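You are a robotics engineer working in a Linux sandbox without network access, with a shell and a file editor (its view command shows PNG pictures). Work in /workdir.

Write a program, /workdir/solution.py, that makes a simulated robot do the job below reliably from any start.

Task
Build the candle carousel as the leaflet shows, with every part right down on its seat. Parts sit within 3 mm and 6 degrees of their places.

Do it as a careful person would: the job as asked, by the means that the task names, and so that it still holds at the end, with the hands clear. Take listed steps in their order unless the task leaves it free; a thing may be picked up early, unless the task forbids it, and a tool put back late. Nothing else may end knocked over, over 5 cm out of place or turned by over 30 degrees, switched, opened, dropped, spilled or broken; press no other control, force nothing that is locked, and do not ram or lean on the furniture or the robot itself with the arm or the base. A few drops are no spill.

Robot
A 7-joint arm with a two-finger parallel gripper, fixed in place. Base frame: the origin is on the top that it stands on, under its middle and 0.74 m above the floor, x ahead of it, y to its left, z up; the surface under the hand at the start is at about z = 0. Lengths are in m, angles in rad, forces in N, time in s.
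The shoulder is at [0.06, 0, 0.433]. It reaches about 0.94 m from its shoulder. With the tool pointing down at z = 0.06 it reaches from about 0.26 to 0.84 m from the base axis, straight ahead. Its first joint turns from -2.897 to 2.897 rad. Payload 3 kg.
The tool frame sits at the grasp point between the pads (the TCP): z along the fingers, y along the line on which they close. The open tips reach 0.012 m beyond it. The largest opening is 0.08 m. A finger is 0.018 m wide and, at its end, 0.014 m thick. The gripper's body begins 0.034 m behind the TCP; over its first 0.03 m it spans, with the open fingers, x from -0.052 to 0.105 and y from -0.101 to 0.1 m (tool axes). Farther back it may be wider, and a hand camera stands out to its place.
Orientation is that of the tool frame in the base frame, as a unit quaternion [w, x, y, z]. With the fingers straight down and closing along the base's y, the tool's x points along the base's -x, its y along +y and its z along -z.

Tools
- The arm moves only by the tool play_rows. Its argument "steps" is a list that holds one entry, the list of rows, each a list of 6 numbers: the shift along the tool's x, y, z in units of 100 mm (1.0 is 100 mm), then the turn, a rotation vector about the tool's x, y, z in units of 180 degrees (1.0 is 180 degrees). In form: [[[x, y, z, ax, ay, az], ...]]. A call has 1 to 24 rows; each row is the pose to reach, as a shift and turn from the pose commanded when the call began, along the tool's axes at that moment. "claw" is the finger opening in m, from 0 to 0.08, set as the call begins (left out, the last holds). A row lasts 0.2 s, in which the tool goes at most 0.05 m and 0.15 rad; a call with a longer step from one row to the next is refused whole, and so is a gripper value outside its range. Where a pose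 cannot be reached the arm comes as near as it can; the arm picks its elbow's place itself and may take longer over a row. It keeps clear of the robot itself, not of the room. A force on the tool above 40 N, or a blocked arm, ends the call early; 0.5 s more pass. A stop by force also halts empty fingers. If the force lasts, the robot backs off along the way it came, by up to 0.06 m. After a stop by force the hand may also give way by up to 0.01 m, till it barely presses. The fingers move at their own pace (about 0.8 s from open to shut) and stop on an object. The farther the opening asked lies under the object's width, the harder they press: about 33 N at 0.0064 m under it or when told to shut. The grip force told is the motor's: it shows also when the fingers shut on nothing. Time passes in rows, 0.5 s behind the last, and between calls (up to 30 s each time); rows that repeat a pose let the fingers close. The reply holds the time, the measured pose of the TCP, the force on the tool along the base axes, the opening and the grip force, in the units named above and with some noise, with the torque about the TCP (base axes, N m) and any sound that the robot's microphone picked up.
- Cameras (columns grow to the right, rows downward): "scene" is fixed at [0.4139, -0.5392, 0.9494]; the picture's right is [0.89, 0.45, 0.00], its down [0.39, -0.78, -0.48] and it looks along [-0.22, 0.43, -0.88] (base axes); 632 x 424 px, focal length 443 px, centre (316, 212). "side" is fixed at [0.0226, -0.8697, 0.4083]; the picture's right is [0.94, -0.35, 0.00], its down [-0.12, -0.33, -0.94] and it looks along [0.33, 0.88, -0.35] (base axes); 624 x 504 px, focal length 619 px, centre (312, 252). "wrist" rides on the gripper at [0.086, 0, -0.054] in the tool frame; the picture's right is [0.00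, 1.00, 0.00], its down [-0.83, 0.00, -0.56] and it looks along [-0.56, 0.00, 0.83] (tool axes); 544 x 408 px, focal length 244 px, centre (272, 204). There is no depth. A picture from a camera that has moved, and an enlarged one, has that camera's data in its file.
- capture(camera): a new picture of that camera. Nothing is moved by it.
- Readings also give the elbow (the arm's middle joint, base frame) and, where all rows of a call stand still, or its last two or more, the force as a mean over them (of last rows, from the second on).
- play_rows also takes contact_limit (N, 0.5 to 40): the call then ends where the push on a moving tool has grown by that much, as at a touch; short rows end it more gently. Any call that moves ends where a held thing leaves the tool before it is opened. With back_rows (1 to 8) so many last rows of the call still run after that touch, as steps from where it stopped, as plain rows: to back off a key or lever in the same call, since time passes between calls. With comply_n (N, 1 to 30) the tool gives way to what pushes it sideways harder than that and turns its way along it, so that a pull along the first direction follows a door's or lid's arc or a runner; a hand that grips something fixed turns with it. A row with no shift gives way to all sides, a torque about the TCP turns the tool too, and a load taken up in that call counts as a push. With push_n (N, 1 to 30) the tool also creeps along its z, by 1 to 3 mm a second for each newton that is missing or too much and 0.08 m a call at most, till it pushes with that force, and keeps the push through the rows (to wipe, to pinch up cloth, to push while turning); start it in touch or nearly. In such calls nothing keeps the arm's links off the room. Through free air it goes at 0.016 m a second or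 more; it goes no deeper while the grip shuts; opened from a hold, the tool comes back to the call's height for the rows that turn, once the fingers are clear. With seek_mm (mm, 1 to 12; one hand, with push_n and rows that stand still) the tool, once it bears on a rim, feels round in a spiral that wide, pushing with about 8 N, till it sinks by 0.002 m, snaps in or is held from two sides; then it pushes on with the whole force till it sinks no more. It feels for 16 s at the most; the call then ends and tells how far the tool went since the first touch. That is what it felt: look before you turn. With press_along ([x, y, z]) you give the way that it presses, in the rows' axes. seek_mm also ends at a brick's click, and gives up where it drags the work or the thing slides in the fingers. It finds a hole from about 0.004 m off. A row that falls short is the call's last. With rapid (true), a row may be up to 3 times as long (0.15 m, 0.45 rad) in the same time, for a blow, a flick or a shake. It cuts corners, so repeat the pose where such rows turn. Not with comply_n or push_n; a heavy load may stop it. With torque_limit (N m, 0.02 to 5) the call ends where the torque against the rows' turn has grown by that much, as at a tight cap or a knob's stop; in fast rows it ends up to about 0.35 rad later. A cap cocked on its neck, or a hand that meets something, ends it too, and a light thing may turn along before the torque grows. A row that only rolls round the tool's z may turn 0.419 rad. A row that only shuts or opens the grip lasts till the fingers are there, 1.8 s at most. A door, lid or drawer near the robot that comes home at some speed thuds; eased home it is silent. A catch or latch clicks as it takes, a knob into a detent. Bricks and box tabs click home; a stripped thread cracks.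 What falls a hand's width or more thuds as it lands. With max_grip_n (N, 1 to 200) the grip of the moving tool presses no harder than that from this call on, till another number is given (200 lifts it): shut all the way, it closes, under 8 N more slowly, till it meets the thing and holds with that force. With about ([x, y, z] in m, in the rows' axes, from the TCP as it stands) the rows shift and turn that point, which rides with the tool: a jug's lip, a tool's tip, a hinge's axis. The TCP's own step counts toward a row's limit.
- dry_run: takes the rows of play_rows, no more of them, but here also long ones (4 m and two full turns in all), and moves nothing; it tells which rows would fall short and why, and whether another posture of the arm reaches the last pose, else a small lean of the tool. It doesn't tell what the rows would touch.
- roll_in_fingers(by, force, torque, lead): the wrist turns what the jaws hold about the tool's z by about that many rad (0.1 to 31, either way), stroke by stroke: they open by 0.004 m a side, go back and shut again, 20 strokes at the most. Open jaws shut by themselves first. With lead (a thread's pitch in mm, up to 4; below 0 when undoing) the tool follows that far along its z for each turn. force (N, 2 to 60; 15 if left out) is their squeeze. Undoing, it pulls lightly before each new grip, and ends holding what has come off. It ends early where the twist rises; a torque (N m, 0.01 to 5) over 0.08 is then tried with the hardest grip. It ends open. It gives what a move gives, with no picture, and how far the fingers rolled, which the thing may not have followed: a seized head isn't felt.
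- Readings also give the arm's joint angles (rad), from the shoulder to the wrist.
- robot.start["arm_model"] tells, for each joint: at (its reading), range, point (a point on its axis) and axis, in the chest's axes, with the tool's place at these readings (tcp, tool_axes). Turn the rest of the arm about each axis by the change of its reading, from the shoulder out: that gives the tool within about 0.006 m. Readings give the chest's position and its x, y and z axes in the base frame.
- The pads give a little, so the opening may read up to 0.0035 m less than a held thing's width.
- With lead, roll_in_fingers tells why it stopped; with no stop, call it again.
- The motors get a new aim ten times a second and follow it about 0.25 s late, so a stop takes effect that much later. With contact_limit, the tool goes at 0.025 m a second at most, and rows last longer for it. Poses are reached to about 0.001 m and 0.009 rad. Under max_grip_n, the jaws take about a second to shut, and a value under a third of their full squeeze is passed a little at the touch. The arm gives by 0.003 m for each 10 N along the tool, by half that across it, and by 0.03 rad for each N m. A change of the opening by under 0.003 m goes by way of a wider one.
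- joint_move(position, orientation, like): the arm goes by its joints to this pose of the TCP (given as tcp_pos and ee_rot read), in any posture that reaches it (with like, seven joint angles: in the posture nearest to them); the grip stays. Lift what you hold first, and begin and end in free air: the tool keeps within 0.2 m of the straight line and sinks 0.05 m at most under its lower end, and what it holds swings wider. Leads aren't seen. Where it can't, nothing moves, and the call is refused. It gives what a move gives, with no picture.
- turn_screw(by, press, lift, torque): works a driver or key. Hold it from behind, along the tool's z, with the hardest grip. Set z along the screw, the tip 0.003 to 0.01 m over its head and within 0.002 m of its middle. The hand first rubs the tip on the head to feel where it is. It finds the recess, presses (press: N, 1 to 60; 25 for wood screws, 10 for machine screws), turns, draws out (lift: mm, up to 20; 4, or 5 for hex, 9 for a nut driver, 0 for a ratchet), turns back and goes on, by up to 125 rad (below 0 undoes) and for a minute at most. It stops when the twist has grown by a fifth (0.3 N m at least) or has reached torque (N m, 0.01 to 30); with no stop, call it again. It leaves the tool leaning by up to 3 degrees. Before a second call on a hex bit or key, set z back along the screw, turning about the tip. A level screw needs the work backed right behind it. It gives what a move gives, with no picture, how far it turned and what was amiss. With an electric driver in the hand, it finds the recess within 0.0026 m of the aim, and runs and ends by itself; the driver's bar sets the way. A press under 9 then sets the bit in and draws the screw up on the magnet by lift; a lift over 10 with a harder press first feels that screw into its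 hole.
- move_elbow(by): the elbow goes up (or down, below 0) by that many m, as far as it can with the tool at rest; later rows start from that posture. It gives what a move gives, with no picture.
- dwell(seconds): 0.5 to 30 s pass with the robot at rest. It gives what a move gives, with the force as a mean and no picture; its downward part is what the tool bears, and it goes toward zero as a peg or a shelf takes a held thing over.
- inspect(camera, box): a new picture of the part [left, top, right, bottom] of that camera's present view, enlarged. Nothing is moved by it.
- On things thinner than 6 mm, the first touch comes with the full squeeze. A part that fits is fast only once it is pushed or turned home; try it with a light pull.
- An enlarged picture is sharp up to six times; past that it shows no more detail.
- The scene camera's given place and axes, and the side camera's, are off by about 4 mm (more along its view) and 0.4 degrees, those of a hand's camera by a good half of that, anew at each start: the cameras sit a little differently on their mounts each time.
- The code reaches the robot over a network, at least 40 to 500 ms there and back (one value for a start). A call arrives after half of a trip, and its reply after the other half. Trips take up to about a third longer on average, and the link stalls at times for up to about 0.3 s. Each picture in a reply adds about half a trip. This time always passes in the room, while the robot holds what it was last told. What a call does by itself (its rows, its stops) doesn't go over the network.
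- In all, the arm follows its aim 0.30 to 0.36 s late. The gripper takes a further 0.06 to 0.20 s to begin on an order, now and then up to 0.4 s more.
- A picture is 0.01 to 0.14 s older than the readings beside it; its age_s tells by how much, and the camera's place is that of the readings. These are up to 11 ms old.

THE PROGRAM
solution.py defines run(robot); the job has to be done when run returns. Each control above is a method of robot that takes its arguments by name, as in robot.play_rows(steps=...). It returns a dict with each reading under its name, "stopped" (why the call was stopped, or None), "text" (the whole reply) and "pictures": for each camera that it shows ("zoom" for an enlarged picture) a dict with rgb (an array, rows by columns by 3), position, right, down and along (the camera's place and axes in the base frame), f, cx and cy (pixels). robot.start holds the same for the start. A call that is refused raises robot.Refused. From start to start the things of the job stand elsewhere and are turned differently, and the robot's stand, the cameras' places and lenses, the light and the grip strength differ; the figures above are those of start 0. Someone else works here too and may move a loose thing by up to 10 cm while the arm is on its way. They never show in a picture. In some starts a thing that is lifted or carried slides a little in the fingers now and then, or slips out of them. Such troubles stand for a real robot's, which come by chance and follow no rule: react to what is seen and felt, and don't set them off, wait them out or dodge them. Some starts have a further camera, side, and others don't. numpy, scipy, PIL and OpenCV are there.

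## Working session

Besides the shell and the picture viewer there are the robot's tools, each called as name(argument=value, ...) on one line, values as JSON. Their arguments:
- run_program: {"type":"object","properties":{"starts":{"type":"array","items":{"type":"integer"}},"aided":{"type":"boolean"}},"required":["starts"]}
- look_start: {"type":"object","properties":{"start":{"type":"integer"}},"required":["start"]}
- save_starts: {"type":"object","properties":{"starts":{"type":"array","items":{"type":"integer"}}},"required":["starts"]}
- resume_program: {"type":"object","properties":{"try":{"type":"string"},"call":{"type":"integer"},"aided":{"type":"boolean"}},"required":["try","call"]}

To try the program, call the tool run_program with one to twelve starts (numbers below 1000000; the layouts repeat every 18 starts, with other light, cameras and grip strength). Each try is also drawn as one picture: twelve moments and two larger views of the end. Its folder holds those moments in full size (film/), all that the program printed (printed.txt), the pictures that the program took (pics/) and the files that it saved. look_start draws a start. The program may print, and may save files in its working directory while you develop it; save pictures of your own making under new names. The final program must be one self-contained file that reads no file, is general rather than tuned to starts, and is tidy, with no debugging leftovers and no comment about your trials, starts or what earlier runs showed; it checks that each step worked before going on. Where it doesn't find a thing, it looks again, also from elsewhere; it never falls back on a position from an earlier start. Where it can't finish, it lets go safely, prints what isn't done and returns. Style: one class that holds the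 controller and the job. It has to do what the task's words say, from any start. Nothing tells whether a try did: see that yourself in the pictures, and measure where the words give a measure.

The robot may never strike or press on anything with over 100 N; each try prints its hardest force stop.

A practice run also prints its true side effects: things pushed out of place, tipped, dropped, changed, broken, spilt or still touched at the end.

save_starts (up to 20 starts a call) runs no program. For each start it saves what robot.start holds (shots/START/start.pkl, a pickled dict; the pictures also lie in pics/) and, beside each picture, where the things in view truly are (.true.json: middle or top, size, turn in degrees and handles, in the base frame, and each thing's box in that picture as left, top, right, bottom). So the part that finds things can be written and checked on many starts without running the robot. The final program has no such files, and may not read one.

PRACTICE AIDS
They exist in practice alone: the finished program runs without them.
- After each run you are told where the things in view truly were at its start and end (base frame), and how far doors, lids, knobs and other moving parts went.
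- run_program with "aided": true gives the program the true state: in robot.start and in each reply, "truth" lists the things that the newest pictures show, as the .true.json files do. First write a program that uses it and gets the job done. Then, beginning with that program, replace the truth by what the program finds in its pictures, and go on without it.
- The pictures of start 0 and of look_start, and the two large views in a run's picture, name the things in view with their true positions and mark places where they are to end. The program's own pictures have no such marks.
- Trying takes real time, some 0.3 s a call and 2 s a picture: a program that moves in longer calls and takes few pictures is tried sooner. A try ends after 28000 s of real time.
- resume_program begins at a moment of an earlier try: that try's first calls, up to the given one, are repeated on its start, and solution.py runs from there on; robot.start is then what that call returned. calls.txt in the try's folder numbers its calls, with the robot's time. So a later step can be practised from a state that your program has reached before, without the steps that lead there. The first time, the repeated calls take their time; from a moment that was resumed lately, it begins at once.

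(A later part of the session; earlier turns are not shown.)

```bash
cd /workdir && cat src/h_grips.py src/i_fit.py
```

```text
# ---------------------------------------------------------------- grips and seats

PAD_MIDDLE = 0.00275
LEANS = np.radians([-60, -45, -35, -26, -18, -10, 0, 10, 20, 30, 40, 48, 55, 62, 70, 78])


def spins(count, period=2 * np.pi):
    return pose(rotation=about(2, np.arange(count) * period / count))


def set_grips(what, spots, turns=np.eye(4)[None], above=0):
    """Lists a kind's grips, from spots (x, y, z of the pads' middle, width, cost) and turns about its axis.

    However they lean, the finger tips stay above the given height.
    """
    tools, widths, costs = [], [], []
    for x, y, z, width, cost in spots:
        for lean in LEANS:
            axes = tool_axes(0.0, lean)
            middle = np.array([x, y, max(z, above + 9.25 * np.cos(lean) + 9 * abs(np.sin(lean)))])
            tool = pose(middle / 1000 - PAD_MIDDLE * axes[:, 2], axes)
            if hand_room(tool[None], what.balls, width / 1000 + 0.008)[0] > 0.003:
                tools.append(tool)
                widths.append(width / 1000)
                costs.append(cost + 0.15 * lean ** 2 + 1.5 * min(lean, 0) ** 2)
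    what.grips = (turns @ np.array(tools)[:, None]).reshape(-1, 4, 4)
    what.widths, what.grip_costs = np.repeat(widths, len(turns)), np.repeat(costs, len(turns))


set_grips(BASE, [(0, side * 34.5, 0, 75, 0) for side in (1, -1)], spins(8)[1::2], above=27)
set_grips(TURNTABLE, [(0, 0, 140, 5, 0), (0, 0, 158, 5, 0.5)], spins(12, np.pi))
set_grips(GNOME, [(0, 0, 19, 27, 0), (0, 0, 24, 27, 0.4), (0, 0, 43, 18.6, 1.2)])
set_grips(TREE, [(0, 0, 16, 29, 0.2), (0, 0, 30, 24, 0), (0, 0, 44, 17, 1.2)])
set_grips(PILLAR, [(0, 0, 80, 16, 0), (0, 0, 101, 18.6, 0.4)])
set_grips(CROSS, [(x, 0, 0, 22, (abs(x) - 36) / 30) for x in (-36, -50, -64, 64)], above=2)
set_grips(CUP, [(0, 0, 0, 20, 0)], above=18)
set_grips(CANDLE, [(0, 0, 52, 14, 0.3), (0, 0, 40, 14, 0), (0, 0, 31, 14, 0.1)])
set_grips(FAN, [(0, 0, 0, 24, 0)], spins(2, np.pi / 5), above=35)


def symmetries(what):
    """The turns about its axis that leave a kind of thing looking the same."""
    return spins(round(2 * np.pi / what.period) if what.period else 24)


def at_mm(position, yaw=0.0):
    return pose(np.asarray(position) / 1000, about(2, yaw))


def seats(what, host, positions, *depths, yaw=0.0):
    """Where parts of a kind sit on their host, and the heights (mm) over that at which they engage."""
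    return [Record(kind=what, host=host, local=at_mm(p, yaw), depths=np.array(depths) / 1000) for p in positions]


def leaflet_steps():
    return [seats(TURNTABLE, BASE, [(0, 0, 25)], 14),
            seats(GNOME, TURNTABLE, FIGURE_PEGS[:1], 10) + seats(TREE, TURNTABLE, FIGURE_PEGS[1:], 10),
            seats(PILLAR, BASE, WOODEN_PEGS, 14),
            seats(CROSS, BASE, [(0, 0, 138)], 62, 14, yaw=np.pi / 4),
            seats(CUP, BASE, BRASS_PINS, 10),
            seats(CANDLE, BASE, BRASS_PINS + [0, 0, 16], 14),
            seats(FAN, TURNTABLE, [(0, 0, 145)], 30)]


# ---------------------------------------------------------------- fitting outlines

def make_thing(what, place):
    """A thing of some kind. It keeps the height and tilt at which it rests until it is moved."""
    return Record(kind=what, pose=place, rest=place, host=None, seat=None, lost=False)


def loaded(thing, riders):
    """The kind of a thing, enlarged by the things that sit on it."""
    added, rows = [], [thing.kind.probes]
    for rider in riders:
        local = np.linalg.inv(thing.pose) @ settled(rider)
        added += [Record(colour=b.colour, solids=[carried_solid(local, s) for s in b.solids])
                  for b in rider.kind.bodies]
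        rows.append(np.c_[apply(local, rider.kind.probes[:, :3]), rider.kind.probes[:, 3:] * [1, 0.25]])
    covers = [s for b in added for s in b.solids]
    bare = [Record(colour=b.colour, solids=[s for s in b.solids if outside_by(s.middle[None], covers) > 0])
            for b in thing.kind.bodies]
    rows = np.vstack(rows) / [1, 1, 1, 1, 1 + 0.25 * len(riders)]
    return Record(**{**vars(thing.kind), "bodies": [b for b in bare + added if b.solids], "probes": rows})


def settled(thing):
    """The thing's pose, put back on its seat, or to the height and tilt at which it rests."""
    if thing.host:
        seat = thing.host.pose @ thing.seat.local
        return seat @ pose(rotation=about(2, yaw_of(np.linalg.inv(seat) @ thing.pose)))
    change = thing.pose[:3, :3] @ thing.rest[:3, :3].T
    shift = middle_of(thing.kind, thing.pose)
    place = moved(thing.rest, np.array([0, 0, yaw_of(change)]))
    return shifted(place, (shift - middle_of(thing.kind, place)) * [1, 1, 0])


def nearest_depth(view, pixels, things):
    """The depth at which each pixel's ray first meets the hand or one of the things."""
    depth, ways = depth_of(view, pixels, view.hand, view.tool), unit(rays(view, pixels))
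    for thing in things:
        to = middle_of(thing.kind, thing.pose) - view.pose[:3, 3]
        if (to @ to - (ways @ to) ** 2 < thing.kind.hull.radius ** 2).any():
            depth = np.minimum(depth, depth_of(view, pixels, thing.kind.solids, thing.pose))
    return depth


def peg_turn(views, what, place, others):
    """The turn about its axis that brings a disc's pegs to where the views show them."""
    angles = np.linspace(-0.5, 0.5, 181) * what.period
    places, evidence = place @ pose(rotation=about(2, angles)), np.zeros(len(angles))
    disc = [s for b in what.bodies if not b.pegs for s in b.solids]
    for view in views:
        for part in (b for b in what.bodies if b.pegs):
            tips = apply(places, np.array([s.middle + 0.002 * UP for s in part.solids]))
            pixels, depth = project(view, tips.reshape(-1, 3))
            front = np.minimum(nearest_depth(view, pixels, others), depth_of(view, pixels, disc, place))
            colours = colours_at(view, pixels)
            weight = (front > depth) * (colours < GLARE) * np.clip(view.f / depth / 1000, 0, 1) ** 2
            evidence += (weight * (MATCH[part.colour, colours] - 0.25)).reshape(len(angles), -1).sum(1)
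    evidence = np.convolve(np.pad(evidence, 2, "wrap"), np.ones(5) / 5, "valid")
    return angles[(evidence - 0.5 * np.minimum(abs(angles) / 0.01, 1)).argmax()]


def open_outline(view, what, part, place, others):
    """The points and normals of the outline of one body of a thing that nothing hides."""
    scale = view.f / norm(middle_of(what, place) - view.pose[:3, 3])
    points, normals = outline(view, part.solids, place, np.clip(part.solids[0].radius * scale / 20, 1.5, 7))
    pixels, depth = project(view, apply(place, points))
    siblings = [s for b in what.bodies if b is not part for s in b.solids]
    keep = np.ones(len(points), bool)
    for side in (-1, 1):
        beside = pixels + side * (2 + 0.0005 * scale) * normals
        front = np.minimum(nearest_depth(view, beside, others), depth_of(view, beside, siblings, place))
        keep &= (front > depth - 0.002 - 4 / scale) & (colours_at(view, beside) != HIDDEN)
    return points[keep], normals[keep]


def edge_offsets(view, pixels, normals, colour, reach):
    """How far along each normal the edge of a patch of the colour lies, and how distinct it is."""
    step = max(0.5, reach / 16)
    inset = int(np.ceil(2.5 / step))
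    count = int(reach / step) + inset + 3
    offsets = np.arange(-count, count + 1) * step
    line = pixels[:, None] + offsets[:, None] * normals[:, None]
    image = cv2.GaussianBlur(view.rgb, (0, 0), max(0.7, 0.6 * step))
    aside = normals[:, None, ::-1] * [1, -1]
    rgb = sum(sample(image, line + k * aside) for k in (-1, 0, 1)) / 3
    slope = np.gradient(np.log(rgb + 12), axis=1)
    light = slope.mean(-1)
    contrast = np.sqrt(norm(slope - light[..., None]) ** 2 + 0.06 * light ** 2) / min(step, 1)
    colours = colours_at(view, line)
    match, known = MATCH[colour, colours], colours != HIDDEN
    merit = contrast * (0.15 + np.roll(match, inset, 1)) * (1 - 0.75 * np.roll(match, -inset, 1))
    merit *= np.roll(known, inset, 1) & np.roll(known, -inset, 1) & (abs(offsets) <= reach)
    best = (merit * np.exp(-0.7 * (offsets / reach) ** 2)).argmax(1)
    rows, around = np.arange(len(best))[:, None], np.maximum(best, 3)[:, None] + np.arange(-3, 4)
    steep = norm(np.gradient(rgb, axis=1))[rows, around]
    steep = np.maximum(steep - 0.4 * steep.max(1, keepdims=True), 1e-9)
    return (steep * offsets[around]).sum(1) / steep.sum(1), np.minimum(merit[rows[:, 0], best] / 0.012, 1) ** 2


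def trace(views, what, place, others, reach):
    """Pairs the outline of a thing with the edges seen within reach (m) of it."""
    traces = []
    for view in views:
        for part in what.bodies:
            points, normals = open_outline(view, what, part, place, others)
            if len(points) > 5:
                pixels, depth = project(view, apply(place, points))
                scale = view.f / np.median(depth)
                span = max(2.0, reach * scale)
                offsets, trust = edge_offsets(view, pixels, normals, part.colour, span)
                traces.append(Record(view=view, points=points, normals=normals, trust=trust, span=span,
                                     edges=pixels + offsets[:, None] * normals, noise=0.35 + 0.00008 * scale))
    return traces


def twist(six):
    return pose(six[:3], turn(six[3:]))


def misfit(t, place, frames):
    """How far a trace's edges lie outside the outline, and how that changes with twists in the frames."""
    points = apply(place, t.points)
    pixels, depth = project(t.view, points)
    inward = ((pixels - t.view.centre) * t.normals).sum(1) / t.view.f
    pull = np.c_[t.normals, -inward] @ t.view.pose[:3, :3].T * (t.view.f / depth)[:, None]
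    slopes = [v @ f[:3, :3] for f in frames for v in (pull, np.cross(points - f[:3, 3], pull))]
    return ((t.edges - pixels) * t.normals).sum(1), np.hstack(slopes)


def fit(views, what, place, others, play, reaches, frame=None, camera_play=1e-7):
    """Fits a thing's outline to the views.

    play tells how far the thing is expected to be shifted and turned, along the axes of the frame
    (by default the room's, at the thing's middle). With camera_play, the camera's seat on the hand
    is corrected too. The result holds the pose, the share of the visible outline that was found,
    the number of visible outline points, and the camera's correction.
    """
    frame = pose(middle_of(what, place)) if frame is None else frame
    local, seats = np.linalg.inv(frame) @ place, [v.pose for v in views]
    stiffness = np.diag(np.r_[play, np.broadcast_to(camera_play, 6)] ** -2.0)
    state, traces, normal = np.zeros(12), [], stiffness
    for reach in reaches:
        traces = trace(views, what, place, others, reach)
        for sharpness in (1.5, 3, 5, 6, 6):
            normal, pull = stiffness.copy(), -stiffness @ state
            for t in traces:
                miss, slopes = misfit(t, place, (frame @ twist(state[:6]), t.view.pose))
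                slopes[:, 6:] *= -1
                weight = t.trust * min(1, 16 / len(miss)) / t.noise ** 2
                weight = weight / (1 + (miss / max(t.span / sharpness, t.noise)) ** 2) ** 2
                normal += slopes.T @ (slopes * weight[:, None])
                pull += slopes.T @ (miss * weight)
            state += np.linalg.solve(normal, pull)
            place = frame @ twist(state[:6]) @ local
            for view, seat in zip(views, seats):
                view.pose = seat @ twist(state[6:])
    hits = np.concatenate([[]] + [(t.trust > 0.1) & (abs(misfit(t, place, [frame])[0]) < 2.5 * t.noise)
                                  for t in traces])
    return Record(pose=place, found=hits.sum() / max(len(hits), 1), visible=len(hits),
                  camera=twist(state[6:]), doubt=np.sqrt(np.diag(np.linalg.inv(normal)))[:6])
```

```bash
cd /workdir && sed -n 1,290p src/j_robot.py
```

```text
# ---------------------------------------------------------------- the job

# How far a thing may be expected to be shifted and turned from where it is thought to be.
ON_TABLE = np.array([0.01, 0.01, 0.001, 0.004, 0.004, 0.2])
ON_SEAT = np.array([0.001, 0.001, 0.002, 0.015, 0.015, 0.2])
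IN_HAND = np.array([0.0005, 0.0008, 0.0005, 0.02, 0.01, 0.02])
WIDE_SEARCH = (0.006, 0.002, 0.0006)
NARROW_SEARCH = (0.002, 0.0006)
HOVER = 0.005
NUDGES = np.vstack([np.zeros((2, 3)), polar(0.002, np.array([0, 2, 4, 1, 3, 5]) * np.pi / 3)])
TRIES = 7


def tool_of(reading):
    return pose(reading["tcp_pos"], Rotation.from_quat(np.roll(reading["ee_rot"], -1)).as_matrix())


class CarouselBuilder:
    """Drives the robot, keeps track of the things on the table, and builds the carousel."""

    def __init__(self, robot):
        self.robot = robot
        self.things = []
        self.held = self.hold = None
        self.note(robot.start)
        self.camera = make_view(robot.start["pictures"]["wrist"])
        self.mount = np.linalg.inv(self.tool) @ self.camera.told
        self.camera_fix = np.eye(4)
        self.tint = None
        self.extent = np.array([[-2.0, -2.0], [2.0, 2.0]])
        self.steps = leaflet_steps()

    # ------------------------------------------------------------ moving

    def note(self, reply):
        """Takes the readings from a reply; tells whether the move ran to its end."""
        self.reading, self.tool = reply, tool_of(reply)
        self.q, self.gap = np.array(reply["joint angles"]), reply["finger_gap"]
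        if self.held:
            self.held.pose = self.tool @ self.hold
            if self.gap < 0.002:
                part, self.held = self.held, None
                self.miss(part, "has slipped out of the fingers")
        return not reply["stopped"]

    def play(self, tools, **options):
        """Leads the tool through poses, counted from where it is now."""
        moves = np.linalg.inv(self.tool) @ tools
        rows = np.c_[moves[:, :3, 3] * 10, turn_vector(moves[:, :3, :3]) / np.pi]
        return self.note(self.robot.play_rows(steps=[rows.tolist()], **options))

    def slide(self, *targets, step=0.012, **options):
        """Moves the tool along straight lines; tells whether it got there."""
        tools = [self.tool]
        for target in targets:
            angle = norm(turn_vector(tools[-1][:3, :3].T @ target[:3, :3]))
            count = int(max(apart(tools[-1], target) / step, angle / 0.07)) + 1
            tools += list(between(tools[-1], target, 1 + min(count, 24 // len(targets)))[1:])
        return self.play(np.array(tools[1:]), **options) and apart(self.tool, targets[-1]) < 0.003

    def set_fingers(self, opening):
        self.play(self.tool[None], claw=float(min(opening, 0.08)))

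    def back_out(self, stroke):
        self.slide(shifted(self.tool, stroke.rise * UP), shifted(self.tool, stroke.out), step=0.008)

    def scene(self, gap=None, without=(), also=()):
        spheres = [carried(t.pose, t.kind.balls) for t in self.others(*without) + list(also)]
        load = carried(self.hold, self.held.kind.balls) if self.held else np.zeros((0, 4))
        return Record(balls=np.vstack([PEDESTAL_BALLS, *spheres]), extent=self.extent, load=load,
                      gap=min(self.gap if gap is None else gap, 0.08))

    def travel(self, goal):
        """Takes the arm through free air to a posture."""
        route = plan_route(self.q, goal, self.scene(), self.hold[:3, 2] if self.held else None)
        if route is None:
            raise RuntimeError("the arm finds no free way")
        for q in [q for a, b in zip(route, route[1:]) for q in legs(a, b)]:
            tool = link_poses(q)[4]
            orientation = np.roll(Rotation.from_matrix(tool[:3, :3]).as_quat(), 1)
            if not self.note(self.robot.joint_move(position=tool[:3, 3].tolist(),
                                                   orientation=orientation.tolist(), like=q.tolist())):
                raise RuntimeError(f"the arm was stopped on its way ({self.reading['stopped']})")

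    # ------------------------------------------------------------ keeping track

    def one(self, what):
        return next(t for t in self.things if t.kind is what)

    def others(self, *left_out):
        return [t for t in self.things if t is not self.held and all(t is not o for o in left_out)]

    def riders(self, thing):
        return [t for t in self.things if t.host is thing]

    def hiding(self, thing):
        """The things that may stand between the camera and a thing."""
        return [t for t in self.things if t is not thing and t.host is not thing and not t.lost]

    def put(self, thing, place):
        """Records a thing's new place; what sits on it goes along."""
        for rider in self.riders(thing):
            self.put(rider, place @ np.linalg.inv(thing.pose) @ rider.pose)
        thing.pose = place

    def miss(self, thing, why):
        thing.lost = True
        raise RuntimeError(f"the {thing.kind.name} {why}")

    def vacant(self, points, thing=None):
        """Which points of the table no other thing is known to stand on."""
        free = norm(points[:, :2]) > 0.125
        for other in (t for t in self.others(thing) if not t.host and not t.lost):
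            if other.kind is LEAFLET:
                local = apply(np.linalg.inv(other.pose), points)
                free &= (local[:, 0] < 0) | (abs(local[:, 1]) > 0.2)
            else:
                spheres = carried(other.pose, other.kind.balls) * [1, 1, 0, 1]
                free &= ball_room(np.c_[points * [1, 1, 0], np.full(len(points), 0.005)][:, None], spheres) > 0
        return free

    # ------------------------------------------------------------ looking

    def picture(self, points=None):
        """A view from the hand's camera, enlarged around the points if there are any."""
        if points is None:
            view = make_view(self.robot.capture(camera="wrist")["pictures"]["wrist"])
        else:
            self.camera.pose, size = self.tool @ self.mount @ self.camera_fix, self.camera.size
            pixels = np.clip(project(self.camera, points)[0], 0, size)
            box = size * np.clip(((np.ptp(pixels, axis=0) + 24) / size).max(), 1 / 6, 0.98)
            corner = np.clip((pixels.min(0) + pixels.max(0) - box) / 2, 0, size - box)
            reply = self.robot.inspect(camera="wrist", box=np.r_[corner, corner + box].tolist())
            view = make_view(reply["pictures"]["zoom"])
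        view.pose, view.gap = view.told @ self.camera_fix, self.gap
        view.tool = self.tool = view.told @ np.linalg.inv(self.mount)
        if self.tint is not None:
            name_colours(view, self.tint)
        if self.held:
            self.held.pose = self.tool @ self.hold
        return view

    def look_at(self, thing):
        """A wide view and a close-up of a thing, from where the hand is."""
        return [self.picture(), self.picture(apply(thing.pose, thing.kind.hull.corners))]

    def survey(self):
        """Views of the whole table from high above it."""
        views = []
        for radius, lean, angles in ((0.36, 0.4, (15, 90, 60, 30, 0, -30, -60, -90)), (0.5, 0.2, (-50, 20, 55))):
            for angle in np.radians(angles):
                tool = pose(SHOULDER * [1, 1, 0] + polar(radius, angle, 0.42), tool_axes(angle + np.pi, lean))
                cost, q = plan_postures(tool[None], self.scene())
                if np.isfinite(cost):
                    self.travel(q)
                    views.append(self.picture())
        return views

    def look_around(self, point, distance):
        """Views of a point from four sides."""
        yaws, leans, ranges = np.array(block(np.arange(-8, 8) * np.pi / 8, np.arange(-0.5, 1.01, 0.25),
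                                             distance * np.array([1, 1.3]))).T
        axes = tool_axes(np.arctan2(*(SHOULDER - point)[1::-1]) + yaws, leans)
        sight = unit(self.mount[:3, 2] - 0.15 * self.mount[:3, 1])
        tools = pose(point - axes @ self.mount[:3, 3] - ranges[:, None] * (axes @ sight), axes)
        cost, views = ranges / distance + tightness(tool_room(tools, self.scene()), 0.02, FAR), []
        for yaw, lean in ((0, 0.9), (-1.5, 0.5), (np.pi, 0), (1.5, 0.5)):
            unlike = 2 * wrap(yaws - yaw) ** 2 + 4 * (leans - lean) ** 2
            chosen = choose(stroke_options(tools[None], self.scene(), cost + unlike))
            if chosen:
                self.travel(chosen[1][0].q)
                views.append(self.picture())
        return views

    def refine(self, thing, views, least=0.55):
        """Corrects the place of a resting thing from its outline.

        Tells whether it was seen there, or gives None if too little of that place is in sight.
        """
        what, others = loaded(thing, self.riders(thing)), self.hiding(thing)
        play = (ON_SEAT if thing.host else ON_TABLE).copy()
        if not what.period and abs(thing.pose[2, 2]) > 0.99:
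            play[5] = 1e-5
        fits = [fit(views, what, settled(thing), others, play, reaches) for reaches in (NARROW_SEARCH, WIDE_SEARCH)]
        result = max(fits, key=lambda f: f.found)
        if thing.kind in (BASE, TURNTABLE):
            spin = about(2, peg_turn(views, thing.kind, result.pose, others + self.riders(thing)))
            spun = fit(views, what, result.pose @ pose(rotation=spin), others, play, NARROW_SEARCH)
            result = spun if spun.found > result.found - 0.04 else result
        self.last_fit = result
        if result.visible < 30:
            return None
        if result.found > least:
            self.put(thing, result.pose)
        return bool(result.found > least)

    def locate(self, thing, views):
        """Measures the place of a resting thing, and first that of what it sits on."""
        if thing.host and self.refine(thing.host, views, least=0.4) is False:
            self.miss(thing.host, "is not where it was")
        if not self.refine(thing, views):
            self.miss(thing, "is not seen at its place")

    def check_neighbours(self, view, *known):
        """Makes sure that no loose thing near the hand has been moved."""
        for thing in self.others(self.one(LEAFLET), *known):
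            if not thing.host and apart(thing.pose, self.tool) < 0.35:
                result = fit([view], loaded(thing, self.riders(thing)), thing.pose, self.hiding(thing),
                             ON_TABLE, WIDE_SEARCH)
                if result.visible > 40 and result.found < 0.3:
                    self.miss(thing, "is not where it was")

    def check_hold(self, views):
        """Measures how the held part sits in the fingers; it may have slid in them."""
        fits = [fit(views, self.held.kind, self.held.pose, self.hiding(self.held), IN_HAND * slack, reaches, self.tool)
                for slack, reaches in ((1, NARROW_SEARCH), (4, (0.004,) + NARROW_SEARCH), (10, (0.012,) + WIDE_SEARCH))]
        result = fits[np.argmax([f.found - 0.02 * rank for rank, f in enumerate(fits)])]
        self.last_fit = result
        if result.found < 0.5:
            raise RuntimeError(f"the {self.held.kind.name} is not seen clearly in the fingers")
        self.held.pose, self.hold = result.pose, np.linalg.inv(self.tool) @ result.pose

    def take_stock(self):
        """Finds the table, the leaflet and all the parts."""
        self.things = []
        self.slide(shifted(self.tool, UP * max(0.42 - self.tool[2, 3], 0)), step=0.04, claw=0.08)
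        views = self.survey()
        self.tint = table_tint(views)
        for view in views:
            name_colours(view, self.tint)
        self.extent = table_extent(views)
        for what in (LEAFLET, BASE, FULL_RACK, FAN, TURNTABLE, CROSS, GNOME, TREE, CUP, CUP, CUP, CUP):
            found = search(views, what, self.extent, self.vacant)
            if not found or found[0].score < 0.4:
                raise RuntimeError(f"the {what.name} was not found")
            self.things.append(make_thing(RACK if what is FULL_RACK else what, found[0].pose))
        rack = self.one(RACK)
        for seat in seats(PILLAR, RACK, RACK_PEGS, 12) + seats(CANDLE, RACK, RACK_SOCKETS, 10):
            self.things.append(make_thing(seat.kind, rack.pose @ seat.local))
            self.things[-1].host, self.things[-1].seat = rack, seat
        self.calibrate(views)
        for thing in self.others(self.one(LEAFLET)):
            if not thing.host:
                self.refine(thing, views)

    def calibrate(self, views):
        """Finds how the camera really sits on the hand, from views of the base from all sides."""
        base = self.one(BASE)
        near = self.look_around(middle_of(BASE, base.pose), 0.22)
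        self.refine(base, near + views, least=0.1)
        result = fit(near + views, BASE, base.pose, self.hiding(base), ON_TABLE, (0.006,) + WIDE_SEARCH,
                     camera_play=np.repeat([0.003, 0.006], 3))
        if result.found < 0.7:
            raise RuntimeError("the views of the base do not agree")
        self.camera_fix = self.camera_fix @ result.camera
        self.put(base, result.pose)

    def recognise(self, thing, views, area):
        """Looks for a thing anywhere in an area of the views; tells whether it is there."""
        before = Record(**vars(thing))
        what = loaded(thing, self.riders(thing))
        for found in search(views, what, area, lambda points: self.vacant(points, thing)):
            alike = found.pose @ symmetries(what)
            self.put(thing, alike[np.einsum("nij,ij->n", alike[:, :3, :3], before.pose[:3, :3]).argmax()])
            thing.host, thing.seat, thing.rest = None, None, thing.pose
            if found.score > 0.35 and self.refine(thing, views):
                return True
        self.put(thing, before.pose)
        thing.host, thing.seat, thing.rest = before.host, before.seat, before.rest
        return False

    def find_again(self, thing):
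        """Looks for a lost thing around its last place, then all over the table."""
        middle = middle_of(thing.kind, settled(thing))
        views = self.look_around(middle, 0.32)
        nearby = np.clip(middle[:2] + [[-0.16], [0.16]], *self.extent)
        if not (self.refine(thing, views, least=0.65) or self.recognise(thing, views, nearby)
                or self.recognise(thing, views + self.survey(), self.extent)):
            raise RuntimeError(f"the {thing.kind.name} is nowhere to be seen")
        thing.lost = False

    # ------------------------------------------------------------ picking and placing

    def reach_for(self, thing, stroke, opening):
        """Brings the open fingers round a thing."""
        grip = np.linalg.inv(thing.pose) @ stroke.end
        self.set_fingers(opening)
        self.travel(stroke.q)
```

```bash
cd /workdir && sed -n 290,540p src/j_robot.py
```

```text
        self.travel(stroke.q)
        views = self.look_at(thing)
        self.locate(thing, views)
        self.check_neighbours(views[0], thing, thing.host)
        end = thing.pose @ grip
        if apart(end, stroke.end) > 0.008 or norm(turn_vector(end[:3, :3].T @ stroke.end[:3, :3])) > 0.15:
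            raise RuntimeError(f"the {thing.kind.name} stands otherwise than was planned for")
        if not self.slide(shifted(end, stroke.out), shifted(end, stroke.rise * UP), end, contact_limit=5):
            self.slide(shifted(end, stroke.out))
            self.miss(thing, "was not reached")
        if self.refine(thing, [self.picture()], least=0.4) is False or apart(thing.pose @ grip, end) > 0.004:
            self.back_out(stroke)
            self.miss(thing, "is not between the fingers")

    def pick(self, part, stroke, width):
        self.reach_for(part, stroke, width + 0.014)
        self.set_fingers(0)
        if abs(self.gap + 0.001 - width) > 0.003:
            self.set_fingers(width + 0.014)
            self.back_out(stroke)
            self.miss(part, "was not caught by the fingers")
        self.held, self.hold = part, np.linalg.inv(self.tool) @ part.pose
        part.host = part.seat = None
        self.back_out(stroke)

    def seat_pose(self, seat):
        return self.one(seat.host).pose @ seat.local if seat.host else seat.local

    def seat_options(self, seat, grips, scene):
        place, away = self.seat_pose(seat), 0.02 if seat.depths[0] > 0.02 else 0.045
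        return stroke_options(place @ grips, scene, 0, seat.depths[0] + HOVER, away, carried(place, seat.kind.balls))

    def fetch(self, part, seat):
        """Picks a part up with a grip that suits the seat too; tells whether there is such a grip."""
        what, widest = part.kind, np.median(part.kind.widths) + 0.003
        grips = symmetries(what) @ what.grips[:, None]
        lift = 0.008 + (part.seat.depths[0] if part.seat else 0.01)
        taking = stroke_options(part.pose @ grips, self.scene(widest + 0.014, [part]), what.grip_costs[:, None],
                                lift, 0.04, carried(part.pose, what.balls))
        chosen = choose(taking, self.seat_options(seat, grips, self.scene(widest + 0.009, [part])))
        if chosen:
            self.pick(part, chosen[1][0], what.widths[chosen[0]])
        return bool(chosen)

    def aligned(self, seat):
        """The tool pose at which the held part sits on the seat, with the least turn from the present one."""
        what, goal = self.held.kind, self.seat_pose(seat)
        offset = yaw_of(np.linalg.inv(goal) @ self.held.pose)
        if what.period and seat.host:
            offset -= wrap(offset, what.period)
        return goal @ pose(rotation=about(2, offset)) @ np.linalg.inv(self.hold)

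    def sight(self, seat):
        """Looks at the held part and at what it is to sit on."""
        views = self.look_at(self.held)
        self.check_hold(views)
        if seat.host:
            self.locate(self.one(seat.host), views)
        return views[0]

    def engage(self, seat, top, bottom):
        """Slides the held part from one height over its seat down to another; tells whether it went."""
        for nudge in NUDGES:
            self.slide(shifted(self.aligned(seat), (top + HOVER) * UP), contact_limit=5)
            self.sight(seat)
            end = shifted(self.aligned(seat), nudge)
            goal = shifted(end, (bottom - 0.004) * UP)
            self.slide(shifted(end, (top + 0.003) * UP), goal, step=0.003, contact_limit=6)
            print("   short %.1f" % ((self.tool - end)[2, 3] * 1000), self.reading["contact_force"])
            if bottom + 0.001 < (self.tool - end)[2, 3] < top - 0.003:
                self.slide(goal, step=0.002, contact_limit=14)
                print("   short %.1f" % ((self.tool - end)[2, 3] * 1000), self.reading["contact_force"])
            if (self.tool - end)[2, 3] < bottom + 0.003 or (seat.kind is FAN and (self.tool - end)[2, 3] < top - 0.005):
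                return True
        return False

    def place(self, seat):
        """Sets the held part right down on a seat, lets go, and sees that it sits there."""
        part, grips = self.held, symmetries(self.held.kind) @ np.linalg.inv(self.hold)
        chosen = choose(self.seat_options(seat, grips[None], self.scene(self.gap + 0.01)))
        if not chosen:
            raise RuntimeError(f"the {part.kind.name} cannot be set down as it is held")
        stroke = chosen[1][0]
        self.last_stroke = stroke
        self.travel(stroke.q)
        self.check_neighbours(self.sight(seat), self.one(BASE))
        try:
            bottoms = [*(seat.depths[1:] + HOVER + 0.004), 0]
            if not all(self.engage(seat, top, bottom) for top, bottom in zip(seat.depths, bottoms)):
                raise RuntimeError(f"the {part.kind.name} does not go down on its seat")
            self.held = None
            self.set_fingers(self.gap + 0.01)
        finally:
            down = (stroke.end - self.tool)[2, 3] * UP
            self.slide(shifted(self.tool, down + stroke.rise * UP), shifted(self.tool, down + stroke.out), step=0.008)
        if seat.host:
            part.host, part.seat = self.one(seat.host), seat
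        part.rest = np.eye(4)
        part.pose = settled(part)
        self.locate(part, self.look_at(part))

    def free_spot(self, thing, avoid=()):
        """A seat on the open table, within easy reach and near a thing."""
        spots = plane_grid(self.extent[0] + 0.1, self.extent[1] - 0.15, 0.02).reshape(-1, 3)
        spots = spots[(abs(norm((spots - SHOULDER)[:, :2]) - 0.43) < 0.13) & self.vacant(spots, thing)]
        size = norm(thing.kind.hull.corners[:, :2]).max()
        room = ball_room(np.c_[spots, np.full(len(spots), size)][:, None], self.scene(None, [thing], avoid).balls)
        cost = tightness(room, 0.01, 0.1) + 2 * norm(spots - thing.pose[:3, 3])
        return seats(thing.kind, None, [spots[cost.argmin()] * 1000], 2)[0]

    def set_aside(self, part, avoid=()):
        spot = self.free_spot(part, avoid)
        if not self.held and not self.fetch(part, spot):
            raise RuntimeError(f"the fingers cannot get at the {part.kind.name}")
        self.place(spot)

    # ------------------------------------------------------------ siting the base

    def site_cost(self, site, staying):
        """How hard it would be to fit the cups with the base at a site."""
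        standing = [make_thing(BASE, site)] + [make_thing(s.kind, site @ s.local)
                                               for step in self.steps[:4] for s in step if s.host is BASE]
        scene = self.scene(0.029, self.others(*staying), standing)
        total = 0.0
        for seat in self.steps[4]:
            ends = site @ seat.local @ symmetries(CUP) @ CUP.grips[:, None]
            chosen = choose(stroke_options(ends, scene, CUP.grip_costs[:, None], 0.015, 0.045))
            if chosen is None:
                return np.inf
            total += chosen[1][0].cost + CUP.grip_costs[chosen[0]]
        return total

    def in_the_way(self, site, things):
        """The things that the base would brush on its way to a site."""
        track = between(self.one(BASE).pose, site, 12)[:, None, :2, 3]
        hit = []
        for thing in things:
            spheres = carried(thing.pose, thing.kind.balls)
            room = (norm(spheres[:, :2] - track) - spheres[:, 3]).min(1) - 0.113
            if room.min() < min(0.014, room[0] - 0.001):
                hit.append(thing)
        return hit

    def choose_site(self):
        """A place and turn for the base at which the arm gets at all its pins."""
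        base = self.one(BASE)
        small = [t for t in self.things if t.kind in (CUP, GNOME, TREE)]
        bulky, staying = self.others(base, *small), [t for t in self.things if t.kind in (LEAFLET, RACK, CANDLE, FAN)]
        middle = base.pose[:2, 3]
        spots = plane_grid(middle - 0.2, middle + 0.21, 0.02).reshape(-1, 3)
        spots = np.array([p for p in spots if not self.in_the_way(pose(p), bulky)])
        outward = (spots - SHOULDER)[:, :2]
        room = ball_room(np.c_[spots, np.full(len(spots), 0.113)][:, None],
                         np.vstack([carried(t.pose, t.kind.balls) for t in staying]))
        effort = 2 * norm(spots[:, :2] - middle) + [0.4 * len(self.in_the_way(pose(p), small)) for p in spots]
        guess = effort + 40 * np.maximum(0.33 - norm(outward), 0) + 40 * np.maximum(0.04 - room, 0)
        best = Record(cost=np.inf, site=base.pose)
        for rank, i in enumerate(np.argsort(guess)[:30]):
            if best.cost < 0.25 * rank + 1:
                break
            for offset in (0, -0.25, 0.25):
                site = pose(spots[i], about(2, np.arctan2(*outward[i, ::-1]) + np.pi / 4 + offset))
                cost = effort[i] + self.site_cost(site, staying)
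                if cost < best.cost:
                    best = Record(cost=cost, site=site)
        print("site", best.site[:3, 3], yaw_of(best.site), best.cost, rank)
        return best.site

    def drag_base(self, site):
        """Takes the base by its axle and one peg, and slides it towards a site."""
        base = self.one(BASE)
        start, scene = settled(base), self.scene(0.08, [base])
        move = np.r_[(site - start)[:2, 3], wrap(yaw_of(site) - yaw_of(start), BASE.period)]
        rise, best = np.linspace(0.06, 0, 4)[:, None] * UP, Record(cost=np.inf)
        for share in (1, 0.5, 0.25):
            track = moved(start, np.linspace(share, 0, 12)[:, None] * move)
            for grip in BASE.grips:
                tools = np.vstack([shifted(track[0] @ grip, rise), track @ grip, shifted(start @ grip, rise[::-1])])
                cost = 4 * (1 - share) + 8 * (grip[2, 0] - 0.2) ** 2 + tightness(tool_room(tools, scene).min(), *HAND_ROOM)
                if cost < best.cost:
                    arm_cost, q = plan_postures(tools, scene)
                    if cost + arm_cost < best.cost:
                        best = Record(cost=cost + arm_cost, q=q, end=start @ grip, rise=0.02, out=rise[0], share=share)
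        if np.isinf(best.cost):
            raise RuntimeError("the base cannot be reached")
        self.reach_for(base, best, 0.08)
        self.set_fingers(0.064)
        if self.gap > 0.07:
            grip = np.linalg.inv(base.pose) @ self.tool
            self.play(moved(base.pose, np.linspace(0, best.share, 25)[1:, None] * move) @ grip)
            print("drag gap", self.gap, self.reading["contact_force"])
            self.put(base, self.tool @ np.linalg.inv(grip))
        self.set_fingers(0.08)
        self.back_out(best)
        self.locate(base, [self.picture()])

    def set_base(self, site):
        """Clears the way to a site and brings the base there."""
        base = self.one(BASE)
        for _ in range(4):
            if self.held:
                self.set_aside(self.held, [make_thing(BASE, site)])
            if apart(base.pose, site) < 0.008 and abs(wrap(yaw_of(site) - yaw_of(base.pose), BASE.period)) < 0.08:
                return
            for thing in self.in_the_way(site, [t for t in self.things if t.kind in (CUP, GNOME, TREE)]):
                self.set_aside(thing, [make_thing(BASE, site)])
            self.drag_base(site)

    # ------------------------------------------------------------ building

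    def fill(self, seat):
        """Brings a part of the right kind to a seat."""
        loose = [t for t in self.things if t.kind is seat.kind and (not t.host or t.host.kind is RACK)]
        loose.sort(key=lambda t: apart(t.pose, self.one(BASE).pose))
        if any(t.seat is seat for t in self.things):
            return
        if not self.held and not any(self.fetch(part, seat) for part in loose):
            self.set_aside(loose[0])
            raise RuntimeError(f"the {seat.kind.name} had to be gripped anew")
        self.place(seat)

    def persist(self, action, *arguments):
        """Carries an action out; after a mishap, finds what is lost and tries again."""
        for attempt in range(TRIES):
            try:
                if attempt:
                    self.note(self.robot.dwell(seconds=1))
                for thing in self.things:
                    if thing.lost:
                        self.find_again(thing)
                if self.held and attempt in (2, 4):
                    self.set_aside(self.held)
                return action(*arguments)
            except (RuntimeError, self.robot.Refused) as mishap:
                print(f"Trying again: {mishap}.")
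        raise RuntimeError("too many mishaps in a row")

    def build(self):
        self.persist(self.take_stock)
        self.persist(self.set_base, self.choose_site())
        for step in self.steps:
            for seat in step:
                self.persist(self.fill, seat)


def run(robot):
    CarouselBuilder(robot).build()
```

```bash
cd /workdir && cat devhook.py fake.py ed.py show.py dev.py
```

```text
import pickle, time, traceback, builtins
np.set_printoptions(precision=3, suppress=True, linewidth=220)
_log = open("log.txt", "w")
def log(*a): builtins.print(*a, file=_log, flush=True)
def print(*a): log("##", *a)
def mm(v): return "(" + " ".join("%.1f" % (x * 1000) for x in v) + ")"
KINDS = {k.name: k for k in (BASE, RACK, TURNTABLE, FAN, CROSS, GNOME, TREE, CUP, LEAFLET, PILLAR, CANDLE)}

class Spy:
    def __init__(s, r): s.r = r; s.start = r.start; s.Refused = r.Refused; s.n = 0; s.truth = []; s.t = 0
    def __getattr__(s, name):
        def call(**kw):
            s.n += 1; t0 = time.time()
            try: o = getattr(s.r, name)(**kw)
            except s.r.Refused as e: log("   REFUSED", s.n, name, e); raise
            s.t += time.time() - t0
            if o.get("pictures"): s.truth = o.get("truth", [])
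            extra = [l for l in o["text"].split("\n") if "short" in l]
            if extra or (o["stopped"] and "as much as was asked" not in o["stopped"]): log("   !!", s.n, name, o["stopped"], extra)
            return o
        return call

class Dev(CarouselBuilder):
    def err(s, t):
        T = [x for x in s.robot.truth if t.kind.name in x["name"] and (t.kind is CUP) == ("cup" in x["name"])]
        if not T: return ""
        m = middle_of(t.kind, t.pose); x = min(T, key=lambda x: norm(m - x["centre"]))
        return "err" + mm(m - x["centre"]) + (" tilt %s" % x["tilt"] if x["tilt"] else "") + (" dyaw %.1f" % np.degrees(wrap(yaw_of(t.pose) - np.radians(x["yaw"]), t.kind.period)) if t.kind.period else "")
    def picture(s, points=None):
        v = super().picture(points); v.n = s.robot.n
        d = {k: x for k, x in vars(v).items() if k not in ("colours", "past_hand", "hand")}; d["rgb"] = v.rgb.astype(np.uint8)
        d.update(things=[(t.kind.name, t.pose) for t in s.things], held=[t is s.held for t in s.things], tint=s.tint, truth=s.robot.truth, q=s.q, extent=s.extent)
        pickle.dump(d, open("v%04d.pkl" % s.robot.n, "wb"))
        return v
    def refine(s, t, views, *a, **k):
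        b = t.pose; ok = super().refine(t, views, *a, **k); r = s.last_fit
        log("   %d see %s %s %.2f/%d d%s z%.1f doubt%s %s" % (s.robot.n, t.kind.name, "" if ok else "FAIL" if ok is False else "HID", r.found, r.visible, mm((r.pose - b)[:3, 3]), r.pose[2, 3] * 1e3, mm(r.doubt[:3]), s.err(t)))
        return ok
    def check_hold(s, views):
        b = s.tool @ s.hold; t = s.held
        try: return super().check_hold(views)
        finally:
            r = s.last_fit
            log("   %d hold %.2f/%d d%s rot%s doubt%s %s" % (s.robot.n, r.found, r.visible, mm((r.pose - b)[:3, 3]), mm(turn_vector(r.pose[:3, :3] @ b[:3, :3].T)), mm(r.doubt[:3]), s.err(t)))
    def calibrate(s, views):
        super().calibrate(views); log("camera", mm(s.camera_fix[:3, 3]), mm(turn_vector(s.camera_fix[:3, :3])))
    def st(s, st): return "cost %.1f lean %.0f yaw %.0f out%s q%s" % (st.cost, np.degrees(np.arctan2(st.end[2, 0], -st.end[2, 2])), np.degrees(np.arctan2(st.end[0, 1], -st.end[1, 1])), mm(st.out), st.q.round(1))
    def reach_for(s, t, st, *a):
        log("%d t=%.0f REACH %s at %s %s" % (s.robot.n, s.reading["time_s"], t.kind.name, mm(t.pose[:3, 3]), s.st(st))); return super().reach_for(t, st, *a)
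    def engage(s, seat, top, bottom):
        log("%d PLACE %s gap %.1f holdy %.1f %s" % (s.robot.n, seat.kind.name, s.gap * 1e3, s.hold[1, 3] * 1e3, s.st(s.last_stroke))); return super().engage(seat, top, bottom)

def run(robot):
    t0 = time.time(); spy = Spy(robot)
    try: Dev(spy).build()
    except Exception: log(traceback.format_exc()); builtins.print(traceback.format_exc()[-500:])
    builtins.print("real %.0f s, in calls %.0f s" % (time.time() - t0, spy.t))
from dev import *
import sys,traceback
W=pickle.load(open('worlds.pkl','rb'))
class Fake:
    class Refused(Exception): pass
    def __init__(s,i):
        s.start=S(i); s.q=np.array(s.start['joint angles']); s.gap=0.08; s.n=0; s.w=0; s.path=0
    def rep(s):
        T=link_poses(s.q)[4]; s.n+=1
        return {'tcp_pos':T[:3,3],'ee_rot':np.roll(Rotation.from_matrix(T[:3,:3]).as_quat(),1),'joint angles':s.q,'finger_gap':s.gap,'stopped':None,'contact_force':[0,0,0]}
    def play_rows(s,steps,claw=None,**k):
        T=link_poses(s.q)[4]; R=np.array(steps[0]); assert len(R)<=24
        D=np.diff(np.vstack([np.zeros(6),R]),axis=0); assert norm(D[:,:3]).max()<=0.5 and norm(D[:,3:]).max()*np.pi<=0.15
        for r in R: s.q=follow(s.q[None],T@pose(r[:3]/10,turn(r[3:]*np.pi)))[0]
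        if joint_room(s.q).min()<0: builtins.print('LIMIT',end=' ')
        if claw is not None: s.gap=max(claw,s.w)
        return s.rep()
    def joint_move(s,position,orientation,like): s.path+=abs(s.q-like).max(); s.q=np.array(like); s.w=s.w if s.b.held else 0; return s.rep()
    def dwell(s,seconds): return s.rep()
import builtins
import dev
def print(*a):
    if 'short' not in a[0] and 'drag' not in a[0]: builtins.print('[',*a,']',end=' ')
dev.print=print
class FB(CarouselBuilder):
    def picture(s,*a): s.robot.n+=1; return None
    def refine(s,*a,**k): return True
    def check_hold(s,*a): pass
    def check_neighbours(s,*a): pass
    def take_stock(s):
        s.extent=s.w['area']; s.things=[make_thing(KINDS[k],T) for k,T in s.w['things']]; rack=s.one(RACK)
        for seat in seats(PILLAR, RACK, RACK_PEGS, 12) + seats(CANDLE, RACK, RACK_SOCKETS, 10):
            s.things.append(make_thing(seat.kind, rack.pose @ seat.local)); s.things[-1].host, s.things[-1].seat = rack, seat
        s.slide(shifted(s.tool, UP * max(0.42 - s.tool[2, 3], 0)), step=0.04, claw=0.08)
        s.look_around(middle_of(BASE,s.one(BASE).pose),0.22)
    def reach_for(s,t,st,op):
        builtins.print('%s:%.1f'%(t.kind.name.split()[-1][:3],st.cost),end=' ')
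        super().reach_for(t,st,op); s.robot.w=0.075 if t.kind is BASE else op-0.015
    def place(s,seat):
        p=s.robot.path; super().place(seat); st=s.last_stroke
        builtins.print('>%.1f/%.0f%s'%(st.cost,np.degrees(np.arctan2(st.end[2, 0], -st.end[2, 2])),'(L%.0f)'%(s.robot.path-p) if s.robot.path-p>5 else ''),end=' ')
    def travel(s,goal):
        t0=time.time(); q=s.q
        try: super().travel(goal)
        except RuntimeError: pickle.dump((q,goal,s.scene(),s.hold if s.held else None),open('route_%d.pkl'%s.i,'wb')); raise
        if time.time()-t0>3: builtins.print('(T%.0f)'%(time.time()-t0),end=' ')
if __name__=='__main__':
  for i in map(int,sys.argv[1:]):
    t0=time.time(); r=Fake(i); b=FB(r); r.b=b; b.w=W[i]; b.i=i; builtins.print(i,end=' ')
    try: b.build()
    except Exception: traceback.print_exc()
    builtins.print('calls',r.n,'t %.0f'%(time.time()-t0),flush=True)
def sub(p,*pairs):
    p='/workdir/'+p; s=open(p).read()
    for a,b in zip(pairs[::2],pairs[1::2]):
        assert s.count(a)>=1,(p,a)
        s=s.replace(a,b)
    open(p,'w').write(s)
def cut(p,a,b,new):
    p='/workdir/'+p; s=open(p).read(); i=s.index(a); j=s.index(b,i+1) if b else len(s); open(p,'w').write(s[:i]+new+s[j:])
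from dev import *
import sys
ims=[];run=None
for a in sys.argv[1:]:
    if a[0]=='s': run=a[1:]; continue
    if '-' in a: lo,hi=map(int,a.split('-')); ns=[n for n in Ns(run) if lo<=n<=hi]
    else: ns=[int(a)]
    ims+=[draw(L(run,n)) for n in ns]
grid(ims,min(len(ims),3 if len(ims)<=6 else 4),'v/a.png',None if len(ims)<=6 else (440,330))
from vw import *; from data import *
import glob,time
for f in sorted(glob.glob('src/[a-y]_*.py')): exec(compile(open(f).read(),f,'exec'))
np.set_printoptions(precision=4,suppress=True,linewidth=200)
if 'MOUNT' not in globals(): MOUNT=pose([0.0857,0,-0.0554],Rotation.from_matrix(np.array([[0,1,0],[-.8269,0,-.5623],[-.5623,0,.8269]]).T).as_matrix())
def sviews(i):
    pics,tr=survey(i); vs=[make_view(p) for p in pics]; t=table_tint(vs)
    for v in vs: v.gap=0.08; v.tool=v.told@np.linalg.inv(MOUNT); name_colours(v,t)
    return vs,tr
PAL=np.array([(120,160,120),(255,255,255),(110,110,120),(90,40,20),(240,200,140),(220,110,0),(255,255,0),(255,0,0),(0,120,0),(0,0,255),(0,0,0)],np.uint8)
def T_of(o):
    q=o['ee_rot']; return pose(o['tcp_pos'],Rotation.from_quat([q[1],q[2],q[3],q[0]]).as_matrix())
def V(run,n,tint=None):
    o=pickle.load(open(f'runs/{run}/{n}.pkl','rb')); v=make_view(list(o['pictures'].values())[0]); v.tool=v.told@np.linalg.inv(MOUNT); v.gap=o['reading']['finger_gap']; v.name=n; v.truth=o.get('truth',[])
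    if tint is not None: name_colours(v,tint)
    return v
def overlay(v,what,place,others=(),reach=0.0006,gain=1.3):
    im=np.clip(v.rgb*gain,0,255).astype(np.uint8)
    for t in trace([v],what,place,others,reach):
        for a in project(v,apply(place,t.points))[0]: im[int(round(a[1])),int(round(a[0]))]=(255,255,255)
        miss=misfit(t,place,[place])[0]
        for a,m,w in zip(t.edges,miss,t.trust):
            if abs(m)>2.5*t.noise or w<0.1: cv2.circle(im,(int(round(a[0])),int(round(a[1]))),1,(255,0,255) if w>=0.1 else (0,255,255),-1)
    return im
KINDS = {k.name: k for k in (BASE, RACK, TURNTABLE, FAN, CROSS, GNOME, TREE, CUP, LEAFLET, PILLAR, CANDLE)}
def R(x):
    x=str(x); return x if '/' in x else sorted(glob.glob(f'runs/*_start{x}'))[-1]
def L(run,n):
    v=Record(**pickle.load(open(f'{R(run)}/v{n:04d}.pkl','rb'))); v.rgb=v.rgb.astype(np.float32)
    if v.tint is None: v.tint=pickle.load(open(sorted(glob.glob(f'{R(run)}/v*.pkl'))[-1],'rb'))['tint']
    name_colours(v,v.tint); v.things=[make_thing(KINDS[k],T) for k,T in v.things]; return v
def Ns(run): return [int(f[-8:-4]) for f in sorted(glob.glob(f'{R(run)}/v*.pkl'))]
def draw(v,gain=1.3,out=True):
    im=np.clip(v.rgb*gain,0,255).astype(np.uint8)
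    for t in v.things if out else ():
        for b in t.kind.bodies:
            for a in project(v,apply(t.pose,open_outline(v,t.kind,b,t.pose,[o for o in v.things if o is not t])[0]))[0]: im[int(round(a[1])),int(round(a[0]))]=(255,255,255)
    cv2.putText(im,str(v.n),(5,20),0,0.7,(255,255,0),2); return im
```

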